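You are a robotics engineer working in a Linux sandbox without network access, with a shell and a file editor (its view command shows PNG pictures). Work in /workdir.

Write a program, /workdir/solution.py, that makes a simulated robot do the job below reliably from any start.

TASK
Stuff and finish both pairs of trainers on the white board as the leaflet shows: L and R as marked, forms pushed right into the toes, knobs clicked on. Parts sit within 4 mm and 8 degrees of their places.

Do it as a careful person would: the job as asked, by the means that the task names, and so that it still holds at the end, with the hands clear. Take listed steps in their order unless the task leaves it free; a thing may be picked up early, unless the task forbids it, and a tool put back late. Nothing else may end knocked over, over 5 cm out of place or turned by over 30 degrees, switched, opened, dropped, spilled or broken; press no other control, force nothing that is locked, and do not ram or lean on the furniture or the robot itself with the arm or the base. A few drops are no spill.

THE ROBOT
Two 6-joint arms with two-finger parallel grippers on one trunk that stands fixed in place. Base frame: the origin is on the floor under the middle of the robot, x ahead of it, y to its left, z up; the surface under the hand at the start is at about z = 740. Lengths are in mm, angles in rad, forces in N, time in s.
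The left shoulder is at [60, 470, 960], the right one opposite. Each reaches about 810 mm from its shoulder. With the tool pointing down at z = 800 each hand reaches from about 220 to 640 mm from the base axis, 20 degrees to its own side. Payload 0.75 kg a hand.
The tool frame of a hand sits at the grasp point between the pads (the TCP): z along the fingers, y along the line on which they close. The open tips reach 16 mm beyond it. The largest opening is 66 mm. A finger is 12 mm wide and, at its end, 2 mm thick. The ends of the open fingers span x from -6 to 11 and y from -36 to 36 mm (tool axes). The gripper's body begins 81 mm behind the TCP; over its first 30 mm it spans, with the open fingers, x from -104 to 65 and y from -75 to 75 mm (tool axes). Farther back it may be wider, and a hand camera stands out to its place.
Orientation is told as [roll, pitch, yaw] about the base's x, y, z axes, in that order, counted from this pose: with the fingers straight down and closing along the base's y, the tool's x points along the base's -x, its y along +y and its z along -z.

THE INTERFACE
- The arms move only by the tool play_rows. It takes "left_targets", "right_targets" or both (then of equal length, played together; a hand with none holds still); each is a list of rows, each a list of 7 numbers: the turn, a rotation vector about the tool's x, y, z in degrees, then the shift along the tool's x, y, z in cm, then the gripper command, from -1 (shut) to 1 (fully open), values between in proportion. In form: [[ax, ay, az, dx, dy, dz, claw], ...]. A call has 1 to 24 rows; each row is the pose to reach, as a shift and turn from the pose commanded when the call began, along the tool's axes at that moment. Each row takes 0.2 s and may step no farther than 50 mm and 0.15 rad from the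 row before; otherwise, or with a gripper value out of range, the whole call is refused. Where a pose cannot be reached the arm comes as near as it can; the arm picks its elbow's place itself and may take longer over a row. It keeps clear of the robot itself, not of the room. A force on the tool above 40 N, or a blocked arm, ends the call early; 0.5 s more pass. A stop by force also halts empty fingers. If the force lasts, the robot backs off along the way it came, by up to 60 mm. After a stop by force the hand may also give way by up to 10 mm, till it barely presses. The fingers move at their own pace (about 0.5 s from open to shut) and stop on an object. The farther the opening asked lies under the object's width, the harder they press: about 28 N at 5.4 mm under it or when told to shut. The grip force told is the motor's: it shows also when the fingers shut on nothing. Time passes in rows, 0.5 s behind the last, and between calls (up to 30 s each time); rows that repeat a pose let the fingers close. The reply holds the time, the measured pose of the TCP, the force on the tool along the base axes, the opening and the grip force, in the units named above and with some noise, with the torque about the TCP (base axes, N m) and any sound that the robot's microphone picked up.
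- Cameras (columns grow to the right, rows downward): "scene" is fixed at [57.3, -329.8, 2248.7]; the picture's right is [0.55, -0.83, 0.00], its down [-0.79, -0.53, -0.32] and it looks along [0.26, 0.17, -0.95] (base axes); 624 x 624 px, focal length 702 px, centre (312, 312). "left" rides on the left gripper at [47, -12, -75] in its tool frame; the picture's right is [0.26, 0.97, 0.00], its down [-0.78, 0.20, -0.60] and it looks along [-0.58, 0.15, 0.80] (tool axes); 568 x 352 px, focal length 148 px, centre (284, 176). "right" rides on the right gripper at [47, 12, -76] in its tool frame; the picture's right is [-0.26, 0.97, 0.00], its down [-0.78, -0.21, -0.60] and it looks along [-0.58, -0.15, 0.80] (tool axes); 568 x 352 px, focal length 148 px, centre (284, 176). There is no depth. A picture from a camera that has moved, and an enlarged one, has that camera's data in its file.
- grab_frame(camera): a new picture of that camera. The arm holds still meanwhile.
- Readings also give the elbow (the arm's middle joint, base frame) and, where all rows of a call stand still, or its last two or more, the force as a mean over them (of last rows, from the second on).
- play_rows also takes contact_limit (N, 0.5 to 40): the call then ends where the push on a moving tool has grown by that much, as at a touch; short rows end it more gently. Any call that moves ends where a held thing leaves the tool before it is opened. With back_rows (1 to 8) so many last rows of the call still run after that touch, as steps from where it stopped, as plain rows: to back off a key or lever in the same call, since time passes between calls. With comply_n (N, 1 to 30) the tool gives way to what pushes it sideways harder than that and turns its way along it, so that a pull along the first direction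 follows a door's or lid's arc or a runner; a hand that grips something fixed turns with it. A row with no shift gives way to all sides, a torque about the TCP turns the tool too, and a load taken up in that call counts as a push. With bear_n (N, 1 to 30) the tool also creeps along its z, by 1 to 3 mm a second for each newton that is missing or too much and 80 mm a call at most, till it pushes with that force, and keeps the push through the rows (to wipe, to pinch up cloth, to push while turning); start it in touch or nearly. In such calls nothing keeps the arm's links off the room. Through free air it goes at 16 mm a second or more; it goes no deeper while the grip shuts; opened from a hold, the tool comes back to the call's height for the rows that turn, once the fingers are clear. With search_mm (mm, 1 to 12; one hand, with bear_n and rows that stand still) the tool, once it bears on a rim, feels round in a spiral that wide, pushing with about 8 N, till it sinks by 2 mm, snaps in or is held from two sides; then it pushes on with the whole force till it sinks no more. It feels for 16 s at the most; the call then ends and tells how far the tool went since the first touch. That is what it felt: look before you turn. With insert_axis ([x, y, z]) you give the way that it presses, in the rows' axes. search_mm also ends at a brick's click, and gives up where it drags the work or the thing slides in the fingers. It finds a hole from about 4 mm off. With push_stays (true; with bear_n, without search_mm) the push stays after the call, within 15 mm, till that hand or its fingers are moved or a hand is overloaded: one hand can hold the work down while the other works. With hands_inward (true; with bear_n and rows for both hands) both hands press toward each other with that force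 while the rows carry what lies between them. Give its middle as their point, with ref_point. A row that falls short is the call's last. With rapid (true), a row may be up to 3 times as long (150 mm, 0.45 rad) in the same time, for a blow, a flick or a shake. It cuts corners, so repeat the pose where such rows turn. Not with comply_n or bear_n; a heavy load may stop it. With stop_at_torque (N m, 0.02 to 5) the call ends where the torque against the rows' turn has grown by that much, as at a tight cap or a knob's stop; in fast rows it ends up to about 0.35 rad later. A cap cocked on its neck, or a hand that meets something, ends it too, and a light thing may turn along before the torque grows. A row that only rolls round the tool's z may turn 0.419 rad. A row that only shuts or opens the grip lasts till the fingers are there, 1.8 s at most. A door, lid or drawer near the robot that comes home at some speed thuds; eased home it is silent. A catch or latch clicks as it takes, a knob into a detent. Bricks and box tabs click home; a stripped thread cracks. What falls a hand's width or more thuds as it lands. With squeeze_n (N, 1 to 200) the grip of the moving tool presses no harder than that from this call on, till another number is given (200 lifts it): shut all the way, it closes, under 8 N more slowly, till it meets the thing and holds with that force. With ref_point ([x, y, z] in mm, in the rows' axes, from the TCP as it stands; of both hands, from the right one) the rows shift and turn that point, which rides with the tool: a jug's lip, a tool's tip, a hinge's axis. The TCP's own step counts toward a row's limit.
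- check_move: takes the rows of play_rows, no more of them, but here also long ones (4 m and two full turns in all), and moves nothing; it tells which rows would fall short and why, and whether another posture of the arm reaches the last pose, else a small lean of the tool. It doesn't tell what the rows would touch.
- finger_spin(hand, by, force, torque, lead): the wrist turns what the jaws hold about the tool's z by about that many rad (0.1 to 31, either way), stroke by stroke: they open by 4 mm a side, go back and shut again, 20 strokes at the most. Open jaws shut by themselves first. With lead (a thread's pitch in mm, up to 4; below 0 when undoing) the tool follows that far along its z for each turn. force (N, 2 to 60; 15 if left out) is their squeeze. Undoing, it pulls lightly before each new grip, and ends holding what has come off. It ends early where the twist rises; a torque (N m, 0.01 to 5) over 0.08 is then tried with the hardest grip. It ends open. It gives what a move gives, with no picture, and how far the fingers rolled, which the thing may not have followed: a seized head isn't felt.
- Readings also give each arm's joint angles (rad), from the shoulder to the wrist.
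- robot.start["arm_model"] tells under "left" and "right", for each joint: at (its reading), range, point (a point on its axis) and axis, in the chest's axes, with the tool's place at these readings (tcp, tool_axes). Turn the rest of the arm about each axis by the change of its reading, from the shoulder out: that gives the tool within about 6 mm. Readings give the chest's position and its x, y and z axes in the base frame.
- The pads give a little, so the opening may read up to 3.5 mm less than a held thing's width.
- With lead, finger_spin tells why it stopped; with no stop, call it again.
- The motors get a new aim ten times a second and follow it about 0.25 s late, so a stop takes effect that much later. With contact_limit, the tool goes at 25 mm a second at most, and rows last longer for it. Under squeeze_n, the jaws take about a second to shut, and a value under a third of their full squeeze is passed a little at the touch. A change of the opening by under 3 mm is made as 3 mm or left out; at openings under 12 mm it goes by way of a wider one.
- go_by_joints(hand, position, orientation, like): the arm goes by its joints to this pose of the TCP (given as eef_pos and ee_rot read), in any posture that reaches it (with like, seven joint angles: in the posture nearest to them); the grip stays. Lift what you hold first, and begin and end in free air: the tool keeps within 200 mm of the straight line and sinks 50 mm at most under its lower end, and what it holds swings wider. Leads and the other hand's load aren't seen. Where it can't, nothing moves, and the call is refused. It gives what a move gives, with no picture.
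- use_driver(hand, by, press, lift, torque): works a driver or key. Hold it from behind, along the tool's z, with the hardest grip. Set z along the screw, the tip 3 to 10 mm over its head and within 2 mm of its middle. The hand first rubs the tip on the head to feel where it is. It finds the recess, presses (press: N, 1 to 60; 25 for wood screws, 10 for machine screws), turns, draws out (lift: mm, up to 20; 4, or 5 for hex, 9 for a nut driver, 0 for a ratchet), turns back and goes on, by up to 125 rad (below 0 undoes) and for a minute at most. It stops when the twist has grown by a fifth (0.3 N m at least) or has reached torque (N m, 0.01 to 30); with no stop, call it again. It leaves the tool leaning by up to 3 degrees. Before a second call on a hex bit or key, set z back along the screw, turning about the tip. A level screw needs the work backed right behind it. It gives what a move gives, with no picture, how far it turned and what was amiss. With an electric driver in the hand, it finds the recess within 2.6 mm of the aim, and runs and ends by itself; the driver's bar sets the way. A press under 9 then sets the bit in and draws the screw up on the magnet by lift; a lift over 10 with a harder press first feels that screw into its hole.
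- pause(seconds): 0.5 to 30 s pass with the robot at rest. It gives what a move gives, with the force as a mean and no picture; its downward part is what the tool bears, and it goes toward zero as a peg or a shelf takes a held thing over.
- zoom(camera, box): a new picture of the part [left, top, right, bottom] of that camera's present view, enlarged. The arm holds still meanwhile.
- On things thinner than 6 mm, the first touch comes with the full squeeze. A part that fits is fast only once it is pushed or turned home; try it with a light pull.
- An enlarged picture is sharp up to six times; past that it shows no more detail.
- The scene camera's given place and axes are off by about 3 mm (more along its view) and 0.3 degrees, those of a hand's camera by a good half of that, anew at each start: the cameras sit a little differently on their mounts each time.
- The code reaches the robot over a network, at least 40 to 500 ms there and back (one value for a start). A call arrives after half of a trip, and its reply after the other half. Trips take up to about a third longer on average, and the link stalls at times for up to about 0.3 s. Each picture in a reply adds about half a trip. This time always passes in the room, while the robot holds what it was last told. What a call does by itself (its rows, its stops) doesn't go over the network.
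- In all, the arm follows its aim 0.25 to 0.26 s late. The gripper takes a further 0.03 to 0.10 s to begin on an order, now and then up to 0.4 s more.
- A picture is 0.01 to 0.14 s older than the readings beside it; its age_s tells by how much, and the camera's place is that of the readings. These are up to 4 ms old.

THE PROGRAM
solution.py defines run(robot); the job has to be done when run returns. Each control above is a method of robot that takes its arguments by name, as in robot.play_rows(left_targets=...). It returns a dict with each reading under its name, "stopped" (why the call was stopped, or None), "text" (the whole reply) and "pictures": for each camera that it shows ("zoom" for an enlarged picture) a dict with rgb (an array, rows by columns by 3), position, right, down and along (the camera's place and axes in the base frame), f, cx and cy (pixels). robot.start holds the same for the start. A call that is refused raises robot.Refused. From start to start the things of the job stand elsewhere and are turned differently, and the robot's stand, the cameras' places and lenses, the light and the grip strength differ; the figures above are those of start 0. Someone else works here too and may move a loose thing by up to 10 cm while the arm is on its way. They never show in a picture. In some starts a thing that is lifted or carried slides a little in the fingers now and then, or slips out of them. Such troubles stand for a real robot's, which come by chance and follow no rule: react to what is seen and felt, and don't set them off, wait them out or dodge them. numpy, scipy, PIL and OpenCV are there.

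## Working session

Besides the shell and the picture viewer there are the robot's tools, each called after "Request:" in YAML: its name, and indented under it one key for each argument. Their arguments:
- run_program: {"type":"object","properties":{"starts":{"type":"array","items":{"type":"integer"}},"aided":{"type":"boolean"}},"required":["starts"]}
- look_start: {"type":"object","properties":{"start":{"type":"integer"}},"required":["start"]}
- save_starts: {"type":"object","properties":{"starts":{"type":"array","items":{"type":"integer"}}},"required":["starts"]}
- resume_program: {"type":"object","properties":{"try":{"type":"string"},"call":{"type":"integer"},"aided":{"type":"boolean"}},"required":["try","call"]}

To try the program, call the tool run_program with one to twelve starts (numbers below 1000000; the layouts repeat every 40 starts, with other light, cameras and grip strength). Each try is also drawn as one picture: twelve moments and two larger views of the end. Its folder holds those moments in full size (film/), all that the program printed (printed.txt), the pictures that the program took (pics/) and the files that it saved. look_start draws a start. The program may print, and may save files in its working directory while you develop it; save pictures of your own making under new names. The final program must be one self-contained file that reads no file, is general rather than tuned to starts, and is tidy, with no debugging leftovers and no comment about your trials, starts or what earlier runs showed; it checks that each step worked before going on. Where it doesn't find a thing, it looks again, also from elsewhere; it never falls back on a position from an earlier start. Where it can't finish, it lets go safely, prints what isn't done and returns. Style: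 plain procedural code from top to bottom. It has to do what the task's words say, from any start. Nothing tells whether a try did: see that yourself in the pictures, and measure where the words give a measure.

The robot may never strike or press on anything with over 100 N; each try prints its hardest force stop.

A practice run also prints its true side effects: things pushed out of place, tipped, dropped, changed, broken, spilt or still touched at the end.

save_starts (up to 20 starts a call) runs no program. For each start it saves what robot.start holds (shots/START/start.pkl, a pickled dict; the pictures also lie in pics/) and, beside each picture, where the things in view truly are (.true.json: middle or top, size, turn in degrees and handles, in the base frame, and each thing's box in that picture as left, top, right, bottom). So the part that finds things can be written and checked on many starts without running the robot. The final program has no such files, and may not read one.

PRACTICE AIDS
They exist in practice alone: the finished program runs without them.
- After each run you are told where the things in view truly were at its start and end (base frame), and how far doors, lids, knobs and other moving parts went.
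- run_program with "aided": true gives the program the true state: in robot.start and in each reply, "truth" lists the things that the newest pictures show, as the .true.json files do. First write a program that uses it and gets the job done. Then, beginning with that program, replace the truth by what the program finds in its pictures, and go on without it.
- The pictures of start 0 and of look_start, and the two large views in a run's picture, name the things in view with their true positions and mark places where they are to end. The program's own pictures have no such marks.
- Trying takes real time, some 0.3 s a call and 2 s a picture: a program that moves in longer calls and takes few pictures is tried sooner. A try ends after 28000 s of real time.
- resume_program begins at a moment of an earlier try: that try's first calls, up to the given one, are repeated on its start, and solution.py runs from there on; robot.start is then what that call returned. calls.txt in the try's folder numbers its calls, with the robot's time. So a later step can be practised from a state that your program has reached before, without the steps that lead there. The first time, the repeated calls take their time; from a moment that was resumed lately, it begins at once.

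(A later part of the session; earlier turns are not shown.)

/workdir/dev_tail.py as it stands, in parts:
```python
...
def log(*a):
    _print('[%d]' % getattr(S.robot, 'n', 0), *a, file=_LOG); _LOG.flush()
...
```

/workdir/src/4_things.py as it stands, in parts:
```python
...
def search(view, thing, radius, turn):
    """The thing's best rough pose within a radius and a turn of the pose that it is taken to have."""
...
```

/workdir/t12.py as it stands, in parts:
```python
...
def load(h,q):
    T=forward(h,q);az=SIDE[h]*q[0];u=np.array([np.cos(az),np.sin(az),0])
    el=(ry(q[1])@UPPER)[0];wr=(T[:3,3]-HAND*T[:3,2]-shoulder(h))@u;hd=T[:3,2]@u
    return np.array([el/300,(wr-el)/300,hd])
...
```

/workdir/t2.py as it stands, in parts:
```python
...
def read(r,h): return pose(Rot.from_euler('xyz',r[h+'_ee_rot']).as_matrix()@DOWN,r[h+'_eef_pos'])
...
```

View /workdir/w/a.png

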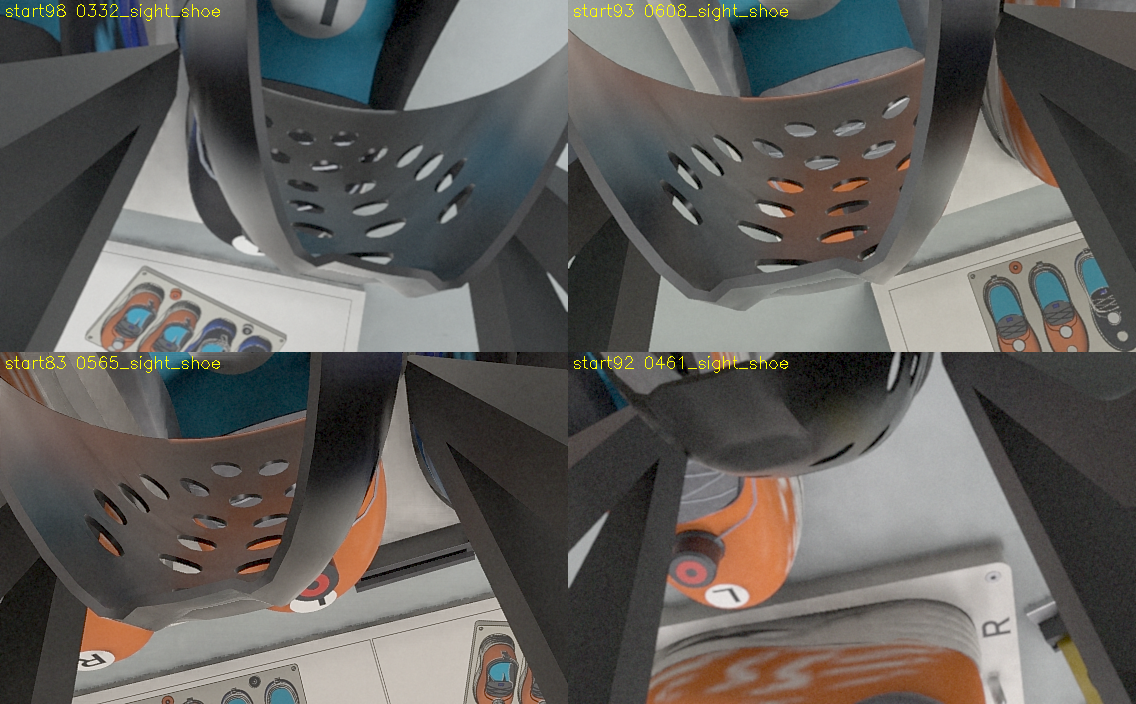

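```bash
cd /workdir && grep -h "RESULT seen False" runs/069_*/log.txt | cut -c1-150; grep -c RESULT runs/069_*/log.txt | tr '\n' ' '; grep -n "RESULT\|dragged\|pushed" runs/069_start92/log.txt | tail -8 | cut -c1-200; cat off.py | head -40; grep -h "RESULT" runs/069_*/log.txt | sed 's/.*seen //; s/shoe.*form//' | tr '\n' ';' | cut -c1-3000
```

```text
[494]   RESULT seen False shoe (25.6 313.6 0.0 @-89.6) tilt 0 form [46.   2.7 35. ] yaw 4 tilt 0
[700]   RESULT seen False shoe (12.1 -145.0 8.0 @-2.8) tilt 0 form [46.   2.1 35. ] yaw 6 tilt 0
[695]   RESULT seen False shoe (-59.7 -313.1 -1.0 @88.4) tilt 1
[698]   RESULT seen False shoe (-59.7 -313.1 -1.0 @88.4) tilt 1
[529]   RESULT seen False shoe (21.5 -311.7 0.0 @90.1) tilt 0 form [45.  -3.7 35. ] yaw -4 tilt 0
[517]   RESULT seen False shoe (-20.9 313.3 0.0 @-88.6) tilt 0 form [47.   2.9 35. ] yaw 3 tilt 0
[520]   RESULT seen False shoe (-20.9 313.3 0.0 @-88.6) tilt 0 form [47.   2.9 35. ] yaw 3 tilt 0
[544]   RESULT seen False shoe (-19.2 312.6 0.0 @-89.9) tilt 0 form [46.   3.7 35. ] yaw 3 tilt 0
[547]   RESULT seen False shoe (-19.2 312.6 0.0 @-89.9) tilt 0 form [46.   3.7 35. ] yaw 3 tilt 0
runs/069_start81/log.txt:5 runs/069_start83/log.txt:5 runs/069_start85/log.txt:4 runs/069_start86/log.txt:6 runs/069_start89/log.txt:4 runs/069_start90/log.txt:4 runs/069_start92/log.txt:5 runs/069_start93/log.txt:5 runs/069_start94/log.txt:5 runs/069_start96/log.txt:4 runs/069_start97/log.txt:4 runs/069_start98/log.txt:6 225:[662]   dragged  COLLAR shoe (-58.7 -311.1 -2.0 @89.4) tilt 1
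228:[674]   dragged -58,-2,44 -55,-1,41 -49,-1,38 -41,1,37 -34,3,36 -28,3,35 COLLAR shoe (-58.7 -312.1 -2.0 @89.4) tilt 1
236:[695]   RESULT seen False shoe (-59.7 -313.1 -1.0 @88.4) tilt 1
238:[698]   RESULT seen False shoe (-59.7 -313.1 -1.0 @88.4) tilt 1
239:[698]   pushed True -44,-2,42 -30,-1,27 -22,-1,24 -18,-0,28 -15,1,33 -11,1,38 -9,1,43 -12,2,43 -9,4,41 -8,2,41
294:[828]   dragged -59,-3,52 -32,-3,48 -60,-2,52 -32,-2,50 -59,-2,51 -38,-6,52 -59,-3,51 -37,-4,52 -60,-2,51 -38,-5,52 -61,-0,51 -36,-1,52 -58,-1,43 -56,-0,40 -51,-2,40 -42,-0,35 -34,-1,35 -26,-4,36 
302:[849]   RESULT seen 47.0,-1.9,3.9 shoe (-53.7 -311.1 0.0 @92.4) tilt 0 form [45.9 -2.9 35. ] yaw 3 tilt 0
303:[849]   pushed True -43,-0,41 -31,-2,27 -22,-1,24 -19,-1,28 -15,-1,34 -12,-2,39 -10,-1,41 -10,-0,43 -9,-3,42 -9,-3,42
"offline helper: loads the real code"
import pickle,glob,json,sys
import util
for f in sorted(glob.glob('/workdir/src/*.py')): exec(compile(open(f).read(),f,'exec'))
np.set_printoptions(precision=2,suppress=True,linewidth=200)
def getview(path):
    d=pickle.load(open(path,'rb'))
    v=make_view(dict(rgb=d['rgb'],f=d['f'],cx=d['centre'][0]+.5,cy=d['centre'][1]+.5),d['place'])
    for k,x in d.items():
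        if k!='rgb': setattr(v,k,x)
    return v
def views(run,tag='*'): return [getview(p) for p in sorted(glob.glob(f'/workdir/runs/{run}/v*_{tag}.pkl'))]
def img(v,g=0.7,mask=False):
    im=(255*(v.rgb/255)**g).astype(np.uint8)
    if mask: im[~v.free]=im[~v.free]//2+np.array([90,0,0],np.uint8)
    return im
def draw(im,v,P,col=(255,255,0),r=0,k=1):
    uv,d=pixels(v,np.asarray(P)[...,:3].reshape(-1,3))
    for (a,b),z in zip(uv,d):
        if z>5 and abs(a)<3000 and abs(b)<3000: cv2.circle(im,(int(round((a+.5)*k-.5)),int(round((b+.5)*k-.5))),r,col,-1)
    return im
def show(T):
    return '(%.1f %.1f %.1f | %s)' % (*T[:3, 3], np.round(Rotation.from_matrix(T[:3, :3]).as_euler('xyz', degrees=True), 1))
def true_pose(t):
    return flat(*t['centre'][:2], (t['yaw'] + 90) * DEG, t['foot_top_z'][0])
def loadck(run,name):
    n,d=pickle.load(open(f'/workdir/runs/{run}/ck_{name}.pkl','rb'));vars(S).update(d);return n
47.6,-2.3,-4.1  [46.9 -3.2 35. ] yaw -4 tilt 0;46.4,-1.9,0.8  [45.9 -1.7 35. ] yaw 1 tilt 0;43.3,1.8,1.7  [43.   2.3 35. ] yaw 2 tilt 0;46.5,-0.2,2.1  [47.  -0.7 35. ] yaw 2 tilt 0;47.8,1.1,3.6  [48.   1.5 35. ] yaw 4 tilt 0;46.0,-3.2,-2.9  [46.  -3.5 35. ] yaw -2 tilt 0;False  [46.   2.7 35. ] yaw 4 tilt 0;45.8,2.2,3.0  [46.   2.7 35. ] yaw 4 tilt 0;46.5,2.3,1.1  [46.   1.3 35. ] yaw 0 tilt 0;46.1,1.2,5.7  [46.   2.1 35. ] yaw 6 tilt 0;47.8,-3.1,-2.7  [48.  -3.5 35. ] yaw -3 tilt 0;46.9,0.3,-2.2  [46.   0.3 35. ] yaw -2 tilt 0;48.5,-1.7,-0.9  [47.  -1.5 35. ] yaw -1 tilt 0;46.3,2.0,1.6  [47.   2.5 35. ] yaw 1 tilt 0;48.7,-2.0,-1.5  [48.  -2.7 35. ] yaw -2 tilt 0;46.6,1.3,2.5  [47.   0.5 35. ] yaw 2 tilt 0;42.7,0.6,-0.8  [43.   1.5 35. ] yaw 0 tilt 0;46.6,0.3,1.4  [47.   0.5 35. ] yaw 1 tilt 0;False  [46.   2.1 35. ] yaw 6 tilt 0;44.4,1.1,6.3  [46.   2.1 35. ] yaw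 6 tilt 0;46.4,-2.4,-1.7  [46.  -1.7 35. ] yaw -2 tilt 0;45.2,-0.4,1.9  [45.   0.5 35. ] yaw 3 tilt 0;45.5,2.1,0.0  [45.   1.1 35. ] yaw 0 tilt 0;47.4,0.7,4.2  [48.   1.4 35. ] yaw 4 tilt 0;48.0,-0.6,-2.0  [48.  -1.5 35. ] yaw -2 tilt 0;45.4,-2.0,0.4  [45.  -1.1 35. ] yaw 0 tilt 0;48.4,-2.2,-1.6  [48.  -2.5 35. ] yaw -2 tilt 0;44.2,-1.3,0.3  [45.  -1.1 35. ] yaw -1 tilt 0;48.4,-1.7,-2.1  [49.  -1.8 35. ] yaw -2 tilt 0;44.8,-1.9,-0.1  [44.9 -1.9 35. ] yaw 0 tilt 0;False shoe (-59.7 -313.1 -1.0 @88.4) tilt 1;False shoe (-59.7 -313.1 -1.0 @88.4) tilt 1;47.0,-1.9,3.9  [45.9 -2.9 35. ] yaw 3 tilt 0;48.4,-0.8,-3.4  [48.  -0.7 35. ] yaw -3 tilt 0;44.7,-1.4,-1.0  [44.  -2.1 35. ] yaw -1 tilt 0;False  [45.  -3.7 35. ] yaw -4 tilt 0;45.6,-3.0,-4.7  [45.  -3.7 35. ] yaw -4 tilt 0;46.5,-0.2,0.0  [47.  -0.3 35. ] yaw 0 tilt 0;46.5,-1.6,-4.2  [45.  -1.7 35. ] yaw -4 tilt 0;False  [47.   2.9 35. ] yaw 3 tilt 0;False  [47.   2.9 35. ] yaw 3 tilt 0;44.5,1.9,-1.1  [44.   1.5 35. ] yaw 0 tilt 0;45.4,2.2,3.9  [45.   2.3 35. ] yaw 4 tilt 0;45.8,-0.1,-2.2  [46.  -1.1 35. ] yaw -3 tilt 0;46.1,2.2,1.6  [46.   1.5 35. ] yaw 0 tilt 0;46.0,2.3,-0.7  [45.1  1.7 35. ] yaw -1 tilt 0;46.5,2.7,1.8  [46.1  3.1 35. ] yaw 1 tilt 0;48.6,-2.7,-1.5  [48.  -2.7 35. ] yaw -1 tilt 0;45.7,-1.3,-0.5  [45.  -0.9 35. ] yaw 0 tilt 0;46.8,-1.4,-0.0  [47.  -2.2 35. ] yaw -2 tilt 0;44.9,0.8,6.4  [46.   1.3 37. ] yaw 6 tilt 1;45.3,-4.1,-3.9  [45.  -3.7 35. ] yaw -3 tilt 0;False  [46.   3.7 35. ] yaw 3 tilt 0;False  [46.   3.7 35. ] yaw 3 tilt 0;48.0,4.0,5.2  [48.   2.7 35. ] yaw 4 tilt 0;47.1,0.9,1.2  [47.   0.5 35. ] yaw 1 tilt 0;46.5,-1.0,0.2  [46.  -0.5 35. ] yaw 0 tilt 0;
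```

```bash
cd /workdir && ls; ls runs | tail -30; ls start0 start0/pics; cat start0/pics/000_scene.true.json 2>/dev/null | head -c 2500
```

```text
__pycache__
bak
build.sh
d.sh
dev.py
dev_tail.py
dry.py
ed.py
exp
exp.py
inc.py
j.sh
k.sh
kin.py
last.py
lg.sh
lib0.py
models.py
mv.py
n.sh
off.py
pics
runs
sh.py
shots
solution.py
src
start0
t1.py
t10.py
t11.py
t12.py
t2.py
t20.py
t21.py
t22.py
t23.py
t3.py
t30.py
t31.py
t32.py
t4.py
t40.py
t41.py
t42.py
t43.py
t44.py
t45.py
t46.py
t47.py
t48.py
t49.py
t5.py
t50.py
t51.py
t52.py
t53.py
t54.py
t55.py
t56.py
t57.py
t58.py
t59.py
t6.py
t60.py
t61.py
t62.py
t63.py
t64.py
t65.py
t66.py
t67.py
t68.py
t7.py
t70.py
t71.py
t72.py
t73.py
t8.py
t80.py
t81.py
t82.py
t83.py
t84.py
t85.py
t86.py
t87.py
t88.py
t89.py
t9.py
t90.py
t91.py
t92.py
t93.py
t94.py
t95.py
t96.py
t97.py
t98.py
util.py
vis.py
w
x.sh
066_start50
066_start52
066_start53
066_start54
066_start56
066_start57
066_start58
067_start41
067_start46
067_start48
067_start49
067_start50
067_start52
067_start53
067_start54
067_start56
067_start57
068_start52
069_start81
069_start83
069_start85
069_start86
069_start89
069_start90
069_start92
069_start93
069_start94
069_start96
069_start97
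069_start98
start0:
pics

start0/pics:
000_left.json
000_left.png
000_right.json
000_right.png
000_scene.json
000_scene.png
```

```bash
cd /workdir && cat > t100.py <<'E'
import glob,re,sys,numpy as np
rows=[]
for run in sys.argv[1:]:
  for f in sorted(glob.glob('runs/%s_*/log.txt'%run)):
    L=open(f).read().split('\n'); bay=None; res=None
    for l in L:
        m=re.search(r'STEP \d+ push_form \((\d)',l)
        if m: bay=int(m.group(1)); n=0; seen=None
        m=re.search(r'RESULT seen (\S+) shoe \((\S+) (\S+) .*form \[\s*(\S+)\s+(\S+)\s.*yaw (\S+)',l)
        if m:
            o=1 if bay%2==0 else -1
            res=(float(m.group(4)),o*float(m.group(5)),o*float(m.group(6)),abs(float(m.group(3)))>250)
            if m.group(1)!='False': seen=[float(x) for x in m.group(1).split(',')]; seen[1]*=o
        if ' pushed ' in l and res:
            t=[[float(x) for x in p.split(',')] for p in l.split()[3:]]
            if len(t)>8: rows.append((f.split('/')[1][9:],bay,n,res,seen and seen[:2],t[-4],t[-3],t[-2],t[-1]))
            n+=1; res=None; seen=None
for r in sorted(rows,key=lambda r:r[3][0]): print(*r)
E
python3 t100.py 069
```

```text
81 2 0 (43.0, 2.3, 2.0, False) [43.3, 1.8] [-8.0, 1.0, 41.0] [-12.0, 3.0, 43.0] [-11.0, 2.0, 41.0] [-11.0, 2.0, 41.0]
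86 2 0 (43.0, 1.5, 0.0, True) [42.7, 0.6] [-9.0, 2.0, 43.0] [-12.0, 2.0, 44.0] [-10.0, 1.0, 43.0] [-11.0, 1.0, 43.0]
93 1 0 (44.0, 2.1, 1.0, False) [44.7, 1.4] [-9.0, -3.0, 41.0] [-13.0, -0.0, 43.0] [-10.0, -2.0, 42.0] [-10.0, -1.0, 42.0]
94 2 0 (44.0, 1.5, 0.0, True) [44.5, 1.9] [-8.0, 2.0, 42.0] [-11.0, 2.0, 43.0] [-9.0, 2.0, 44.0] [-9.0, 2.0, 44.0]
92 1 0 (44.9, 1.9, -0.0, False) [44.8, 1.9] [-9.0, -1.0, 41.0] [-11.0, -1.0, 43.0] [-8.0, -3.0, 43.0] [-9.0, -4.0, 43.0]
89 1 0 (45.0, -0.5, -3.0, False) [45.2, 0.4] [-9.0, -1.0, 39.0] [-12.0, 0.0, 42.0] [-10.0, -3.0, 41.0] [-10.0, -2.0, 41.0]
89 2 0 (45.0, 1.1, 0.0, False) [45.5, 2.1] [-8.0, 2.0, 39.0] [-12.0, 2.0, 42.0] [-10.0, 1.0, 40.0] [-10.0, 1.0, 40.0]
90 1 0 (45.0, 1.1, -0.0, False) [45.4, 2.0] [-8.0, -1.0, 41.0] [-12.0, 1.0, 43.0] [-9.0, -3.0, 43.0] [-9.0, -3.0, 43.0]
90 3 0 (45.0, 1.1, 1.0, True) [44.2, 1.3] [-9.0, -2.0, 42.0] [-11.0, -2.0, 44.0] [-9.0, -2.0, 42.0] [-9.0, -1.0, 42.0]
93 2 0 (45.0, -3.7, -4.0, True) [45.6, -3.0] [-9.0, 2.0, 42.0] [-13.0, 1.0, 43.0] [-10.0, 3.0, 42.0] [-10.0, 2.0, 42.0]
94 0 0 (45.0, -1.7, -4.0, False) [46.5, -1.6] [-8.0, 2.0, 43.0] [-12.0, 1.0, 44.0] [-9.0, 3.0, 41.0] [-9.0, 3.0, 41.0]
94 3 0 (45.0, -2.3, -4.0, False) [45.4, -2.2] [-9.0, -3.0, 40.0] [-11.0, -1.0, 43.0] [-10.0, -4.0, 42.0] [-9.0, -5.0, 42.0]
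97 1 0 (45.0, 0.9, -0.0, False) [45.7, 1.3] [-8.0, -1.0, 42.0] [-11.0, -0.0, 44.0] [-9.0, -2.0, 43.0] [-9.0, -2.0, 43.0]
98 0 0 (45.0, -3.7, -3.0, False) [45.3, -4.1] [-9.0, 2.0, 42.0] [-12.0, 1.0, 44.0] [-9.0, 2.0, 41.0] [-10.0, 2.0, 41.0]
96 2 0 (45.1, 1.7, -1.0, True) [46.0, 2.3] [-9.0, 1.0, 42.0] [-11.0, 3.0, 42.0] [-9.0, 3.0, 41.0] [-10.0, 3.0, 41.0]
81 1 0 (45.9, 1.7, -1.0, False) [46.4, 1.9] [-8.0, -3.0, 40.0] [-11.0, -1.0, 42.0] [-8.0, -2.0, 42.0] [-9.0, -2.0, 42.0]
92 3 0 (45.9, 2.9, -3.0, True) [47.0, 1.9] [-10.0, -1.0, 41.0] [-10.0, -0.0, 43.0] [-9.0, -3.0, 42.0] [-9.0, -3.0, 42.0]
83 0 0 (46.0, -3.5, -2.0, False) [46.0, -3.2] [-9.0, 1.0, 41.0] [-11.0, 1.0, 43.0] [-9.0, 1.0, 41.0] [-9.0, 0.0, 41.0]
83 1 0 (46.0, -2.7, -4.0, True) [45.8, -2.2] [-9.0, -3.0, 41.0] [-11.0, -4.0, 42.0] [-9.0, -2.0, 43.0] [-9.0, -2.0, 43.0]
83 2 0 (46.0, 1.3, 0.0, False) [46.5, 2.3] [-8.0, 3.0, 40.0] [-11.0, 2.0, 43.0] [-8.0, 1.0, 40.0] [-8.0, 0.0, 40.0]
83 3 0 (46.0, -2.1, -6.0, False) [46.1, -1.2] [-8.0, -5.0, 43.0] [-12.0, -6.0, 43.0] [-11.0, -5.0, 43.0] [-12.0, -7.0, 46.0]
85 1 0 (46.0, -0.3, 2.0, False) [46.9, -0.3] [-8.0, -1.0, 40.0] [-11.0, 0.0, 41.0] [-8.0, -4.0, 43.0] [-9.0, -3.0, 43.0]
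86 3 0 (46.0, -2.1, -6.0, False) [44.4, -1.1] [-10.0, -6.0, 41.0] [-11.0, -4.0, 46.0] [-7.0, -3.0, 49.0] [-8.0, -5.0, 49.0]
89 0 0 (46.0, -1.7, -2.0, False) [46.4, -2.4] [-8.0, 3.0, 42.0] [-12.0, 3.0, 42.0] [-10.0, -1.0, 42.0] [-10.0, -0.0, 42.0]
96 0 0 (46.0, -1.1, -3.0, False) [45.8, -0.1] [-8.0, 2.0, 41.0] [-11.0, 0.0, 43.0] [-8.0, 2.0, 43.0] [-9.0, 2.0, 43.0]
96 1 0 (46.0, -1.5, -0.0, True) [46.1, -2.2] [-8.0, -2.0, 41.0] [-11.0, -2.0, 42.0] [-9.0, -0.0, 42.0] [-9.0, 0.0, 42.0]
97 3 0 (46.0, -1.3, -6.0, False) [44.9, -0.8] [-13.0, -5.0, 42.0] [-13.0, -7.0, 43.0] [-10.0, -6.0, 44.0] [-10.0, -8.0, 44.0]
98 1 0 (46.0, -3.7, -3.0, True) None [-9.0, -1.0, 41.0] [-13.0, -2.0, 43.0] [-11.0, -0.0, 42.0] [-11.0, -1.0, 42.0]
98 3 0 (46.0, 0.5, -0.0, True) [46.5, 1.0] [-9.0, -2.0, 42.0] [-11.0, -2.0, 46.0] [-11.0, -1.0, 44.0] [-11.0, 1.0, 46.0]
96 3 0 (46.1, -3.1, -1.0, False) [46.5, -2.7] [-9.0, 1.0, 42.0] [-12.0, 0.0, 42.0] [-11.0, 0.0, 40.0] [-11.0, 5.0, 40.0]
81 0 0 (46.9, -3.2, -4.0, False) [47.6, -2.3] [-8.0, 2.0, 41.0] [-11.0, 2.0, 43.0] [-9.0, 3.0, 43.0] [-9.0, 3.0, 43.0]
81 2 1 (47.0, -0.7, 2.0, False) [46.5, -0.2] [-8.0, 2.0, 42.0] [-12.0, -1.0, 43.0] [-6.0, 4.0, 43.0] [-7.0, 4.0, 43.0]
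85 2 0 (47.0, -1.5, -1.0, True) [48.5, -1.7] [-9.0, 4.0, 38.0] [-11.0, -1.0, 43.0] [-9.0, 1.0, 42.0] [-9.0, 0.0, 42.0]
85 3 0 (47.0, -2.5, -1.0, False) [46.3, -2.0] [-8.0, -3.0, 40.0] [-11.0, -3.0, 41.0] [-10.0, -1.0, 42.0] [-10.0, -2.0, 42.0]
86 1 0 (47.0, -0.5, -2.0, True) [46.6, -1.3] [-9.0, -0.0, 42.0] [-13.0, 0.0, 43.0] [-10.0, -2.0, 43.0] [-10.0, -2.0, 43.0]
86 2 1 (47.0, 0.5, 1.0, True) [46.6, 0.3] [-9.0, 2.0, 43.0] [-12.0, 3.0, 43.0] [-8.0, -0.0, 44.0] [-8.0, -0.0, 44.0]
93 3 0 (47.0, 0.3, -0.0, False) [46.5, 0.2] [-10.0, -3.0, 41.0] [-13.0, -0.0, 43.0] [-10.0, -1.0, 41.0] [-9.0, 0.0, 43.0]
94 1 0 (47.0, -2.9, -3.0, True) None [-10.0, -2.0, 43.0] [-12.0, -3.0, 43.0] [-9.0, -2.0, 43.0] [-10.0, -1.0, 43.0]
97 2 0 (47.0, -2.2, -2.0, True) [46.8, -1.4] [-7.0, 4.0, 39.0] [-9.0, 1.0, 42.0] [-9.0, 1.0, 40.0] [-10.0, 1.0, 40.0]
98 2 0 (47.0, 0.5, 1.0, False) [47.1, 0.9] [-8.0, 2.0, 42.0] [-11.0, 0.0, 45.0] [-9.0, 4.0, 42.0] [-9.0, 4.0, 42.0]
81 3 0 (48.0, -1.5, -4.0, False) [47.8, -1.1] [-8.0, -5.0, 43.0] [-12.0, -6.0, 44.0] [-9.0, -5.0, 44.0] [-9.0, -6.0, 44.0]
85 0 0 (48.0, -3.5, -3.0, False) [47.8, -3.1] [-7.0, 2.0, 40.0] [-11.0, 3.0, 43.0] [-8.0, 0.0, 44.0] [-9.0, 0.0, 44.0]
86 0 0 (48.0, -2.7, -2.0, False) [48.7, -2.0] [-8.0, 2.0, 41.0] [-11.0, 2.0, 44.0] [-7.0, 0.0, 44.0] [-8.0, 0.0, 44.0]
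89 3 0 (48.0, -1.4, -4.0, False) [47.4, -0.7] [-8.0, -4.0, 41.0] [-11.0, -3.0, 43.0] [-8.0, -4.0, 43.0] [-8.0, -5.0, 43.0]
90 0 0 (48.0, -1.5, -2.0, False) [48.0, -0.6] [-8.0, 2.0, 42.0] [-12.0, 3.0, 43.0] [-8.0, 3.0, 43.0] [-9.0, 2.0, 43.0]
90 2 0 (48.0, -2.5, -2.0, False) [48.4, -2.2] [-9.0, 1.0, 41.0] [-12.0, 3.0, 43.0] [-9.0, 0.0, 44.0] [-8.0, 0.0, 44.0]
93 0 0 (48.0, -0.7, -3.0, False) [48.4, -0.8] [-7.0, 3.0, 42.0] [-10.0, 4.0, 44.0] [-8.0, 3.0, 44.0] [-9.0, 5.0, 44.0]
97 0 0 (48.0, -2.7, -1.0, False) [48.6, -2.7] [-7.0, 2.0, 44.0] [-10.0, -0.0, 46.0] [-7.0, 0.0, 46.0] [-7.0, -0.0, 46.0]
98 1 1 (48.0, -2.7, -4.0, True) [48.0, -4.0] [-9.0, -4.0, 41.0] [-11.0, 1.0, 45.0] [-8.0, -1.0, 43.0] [-8.0, -1.0, 43.0]
92 0 0 (49.0, -1.8, -2.0, False) [48.4, -1.7] [-8.0, 2.0, 41.0] [-12.0, 1.0, 42.0] [-7.0, 1.0, 43.0] [-7.0, 1.0, 43.0]
```

View /workdir/start0/pics/000_scene.png

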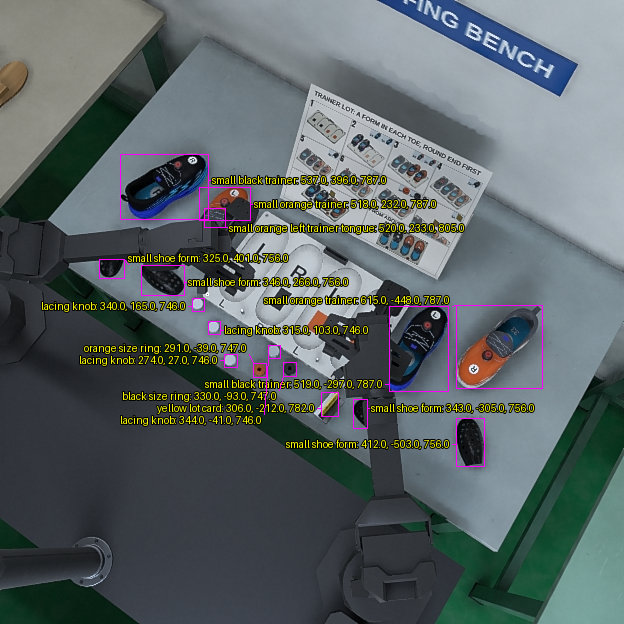

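```bash
cd /workdir && cat t40.py | head -50; ls runs/069_start81 | grep -v "pkl" ; python3 -c "
import json,glob
d=json.load(open(glob.glob('shots/0/pics/*scene.true.json')[0]))
print(type(d))
for t in (d if isinstance(d,list) else d['things']): print(str(t)[:330])" | head -40
```

```text
import numpy as np
from scipy.optimize import least_squares
Y=[150,50,-50,-150]
P=[];U=[]
for y,u in zip(Y,[(293,104),(604,174),(921,246),(1232,317)]): P.append((44.7,y,87.5));U.append(u)
for y,u in zip(Y,[(254,228),(565,297),(877,368),(1188,438)]): P.append((-10.9,y,79.5));U.append(u)
for y,s,u in zip(Y,(-1,1,-1,1),[(340,80),(642,150),(968,222),(1270,293)]): P.append((82.9,y+1.6*s,61.9));U.append(u)
P+= [(-110,100,30),(-110,-100,30),(119,25,91),(119,-25,91)]; U+=[(347,536),(963,675),(750,45),(906,77)]
H=[(1,1),(1,-1),(-1,1),(-1,-1)]; HU=[(243,67),(1442,338),(64,510),(1240,775)]
P=np.array(P,float);U=np.array(U+HU,float)
def proj(x,P):
    M=np.r_[x[:11],1].reshape(3,4)*[[1],[1],[1]]; M=M.copy(); M[2,:3]*=1e-4
    q=np.c_[P,np.ones(len(P))]@M.T; return q[:,:2]/q[:,2:]
def res(x):
    Q=np.vstack([P,[(a*x[11],b*x[12],16) for a,b in H]]); return np.r_[(proj(x,Q)-U).ravel(),(x[11]-x[12]+74)*3]
r=least_squares(res,[0.8,-3.1,0,750,-1.9,-.7,-2,450,0,0,0,118,192]); print(r.x.round(2)); print(res(r.x)[:-1].reshape(-1,2).round(1).T)
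for z in (27,30):
  for y,u in zip(Y,[(225,293),(533,363),(847,436),(1158,503)]):
    s=least_squares(lambda p:proj(r.x,np.array([[*p,z]]))[0]-u,[0,y]); print(z,'foot in shoe',(s.x-[3.3,y]).round(1))
calls.txt
film
film.png
log.txt
pics
printed.txt
solution.py
<class 'dict'>
{'name': 'small black trainer', 'centre': [519.0, -297.0, 787.0], 'size': [81.0, 222.0, 94.0], 'yaw': -91.0, 'tilt': 0, 'foot_top_z': [740.0, 834.0], 'box': [389, 306, 448, 391]}
{'name': 'small shoe form', 'centre': [325.0, 401.0, 756.0], 'size': [57.0, 102.0, 32.0], 'yaw': 115.0, 'tilt': 0, 'foot_top_z': [740.0, 772.0], 'box': [99, 259, 124, 278]}
{'name': 'small black trainer', 'centre': [537.0, 396.0, 787.0], 'size': [81.0, 222.0, 94.0], 'yaw': -108.0, 'tilt': 0, 'foot_top_z': [740.0, 834.0], 'box': [120, 154, 208, 219]}
{'name': 'small shoe form', 'centre': [346.0, 266.0, 756.0], 'size': [57.0, 102.0, 32.0], 'yaw': -178.0, 'tilt': 0, 'foot_top_z': [740.0, 772.0], 'box': [141, 265, 184, 295]}
{'name': 'small orange trainer', 'centre': [518.0, 232.0, 787.0], 'size': [81.0, 222.0, 94.0], 'yaw': -83.0, 'tilt': 0, 'foot_top_z': [740.0, 834.0], 'box': [199, 187, 250, 220]}
{'name': 'small shoe form', 'centre': [343.0, -305.0, 756.0], 'size': [57.0, 102.0, 32.0], 'yaw': -3.0, 'tilt': 0, 'foot_top_z': [740.0, 772.0], 'box': [353, 399, 367, 428]}
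{'name': 'small orange trainer', 'centre': [615.0, -448.0, 787.0], 'size': [81.0, 222.0, 94.0], 'yaw': 75.0, 'tilt': 0, 'foot_top_z': [740.0, 834.0], 'box': [456, 305, 542, 388]}
{'name': 'small shoe form', 'centre': [412.0, -503.0, 756.0], 'size': [57.0, 102.0, 32.0], 'yaw': -51.0, 'tilt': 0, 'foot_top_z': [740.0, 772.0], 'box': [456, 418, 484, 466]}
{'name': 'black size ring', 'centre': [330.0, -93.0, 747.0], 'size': [27.0, 26.0, 14.0], 'yaw': 17.0, 'tilt': 0, 'foot_top_z': [740.0, 754.0], 'box': [283, 362, 296, 376]}
{'name': 'orange size ring', 'centre': [291.0, -39.0, 747.0], 'size': [27.0, 26.0, 14.0], 'yaw': -9.0, 'tilt': 0, 'foot_top_z': [740.0, 754.0], 'box': [253, 363, 266, 377]}
{'name': 'yellow lot card', 'centre': [306.0, -212.0, 782.0], 'size': [50.0, 3.0, 75.0], 'yaw': -7.0, 'tilt': 0, 'foot_top_z': [745.0, 820.0], 'box': [321, 392, 338, 416]}
{'name': 'lacing knob', 'centre': [340.0, 165.0, 746.0], 'size': [27.0, 27.0, 12.0], 'yaw': -17.0, 'tilt': 0, 'foot_top_z': [740.0, 751.0], 'box': [192, 298, 204, 311]}
{'name': 'lacing knob', 'centre': [315.0, 103.0, 746.0], 'size': [27.0, 27.0, 12.0], 'yaw': -178.0, 'tilt': 0, 'foot_top_z': [740.0, 751.0], 'box': [208, 321, 220, 334]}
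{'name': 'lacing knob', 'centre': [274.0, 27.0, 746.0], 'size': [27.0, 27.0, 12.0], 'yaw': -160.0, 'tilt': 0, 'foot_top_z': [740.0, 751.0], 'box': [224, 354, 237, 367]}
{'name': 'lacing knob', 'centre': [344.0, -41.0, 746.0], 'size': [27.0, 27.0, 12.0], 'yaw': 88.0, 'tilt': 0, 'foot_top_z': [740.0, 751.0], 'box': [268, 345, 280, 358]}
{'name': 'small orange left trainer tongue', 'centre': [520.0, 233.0, 805.0], 'moves': 'turns', 'axis': [-0.12, 0.99, 0.0], 'pivot': [540.0, 235.0, 803.0], 'now': 0.0, 'shut_open': [-40.0, 75.0], 'box': [204, 208, 225, 227]}
```

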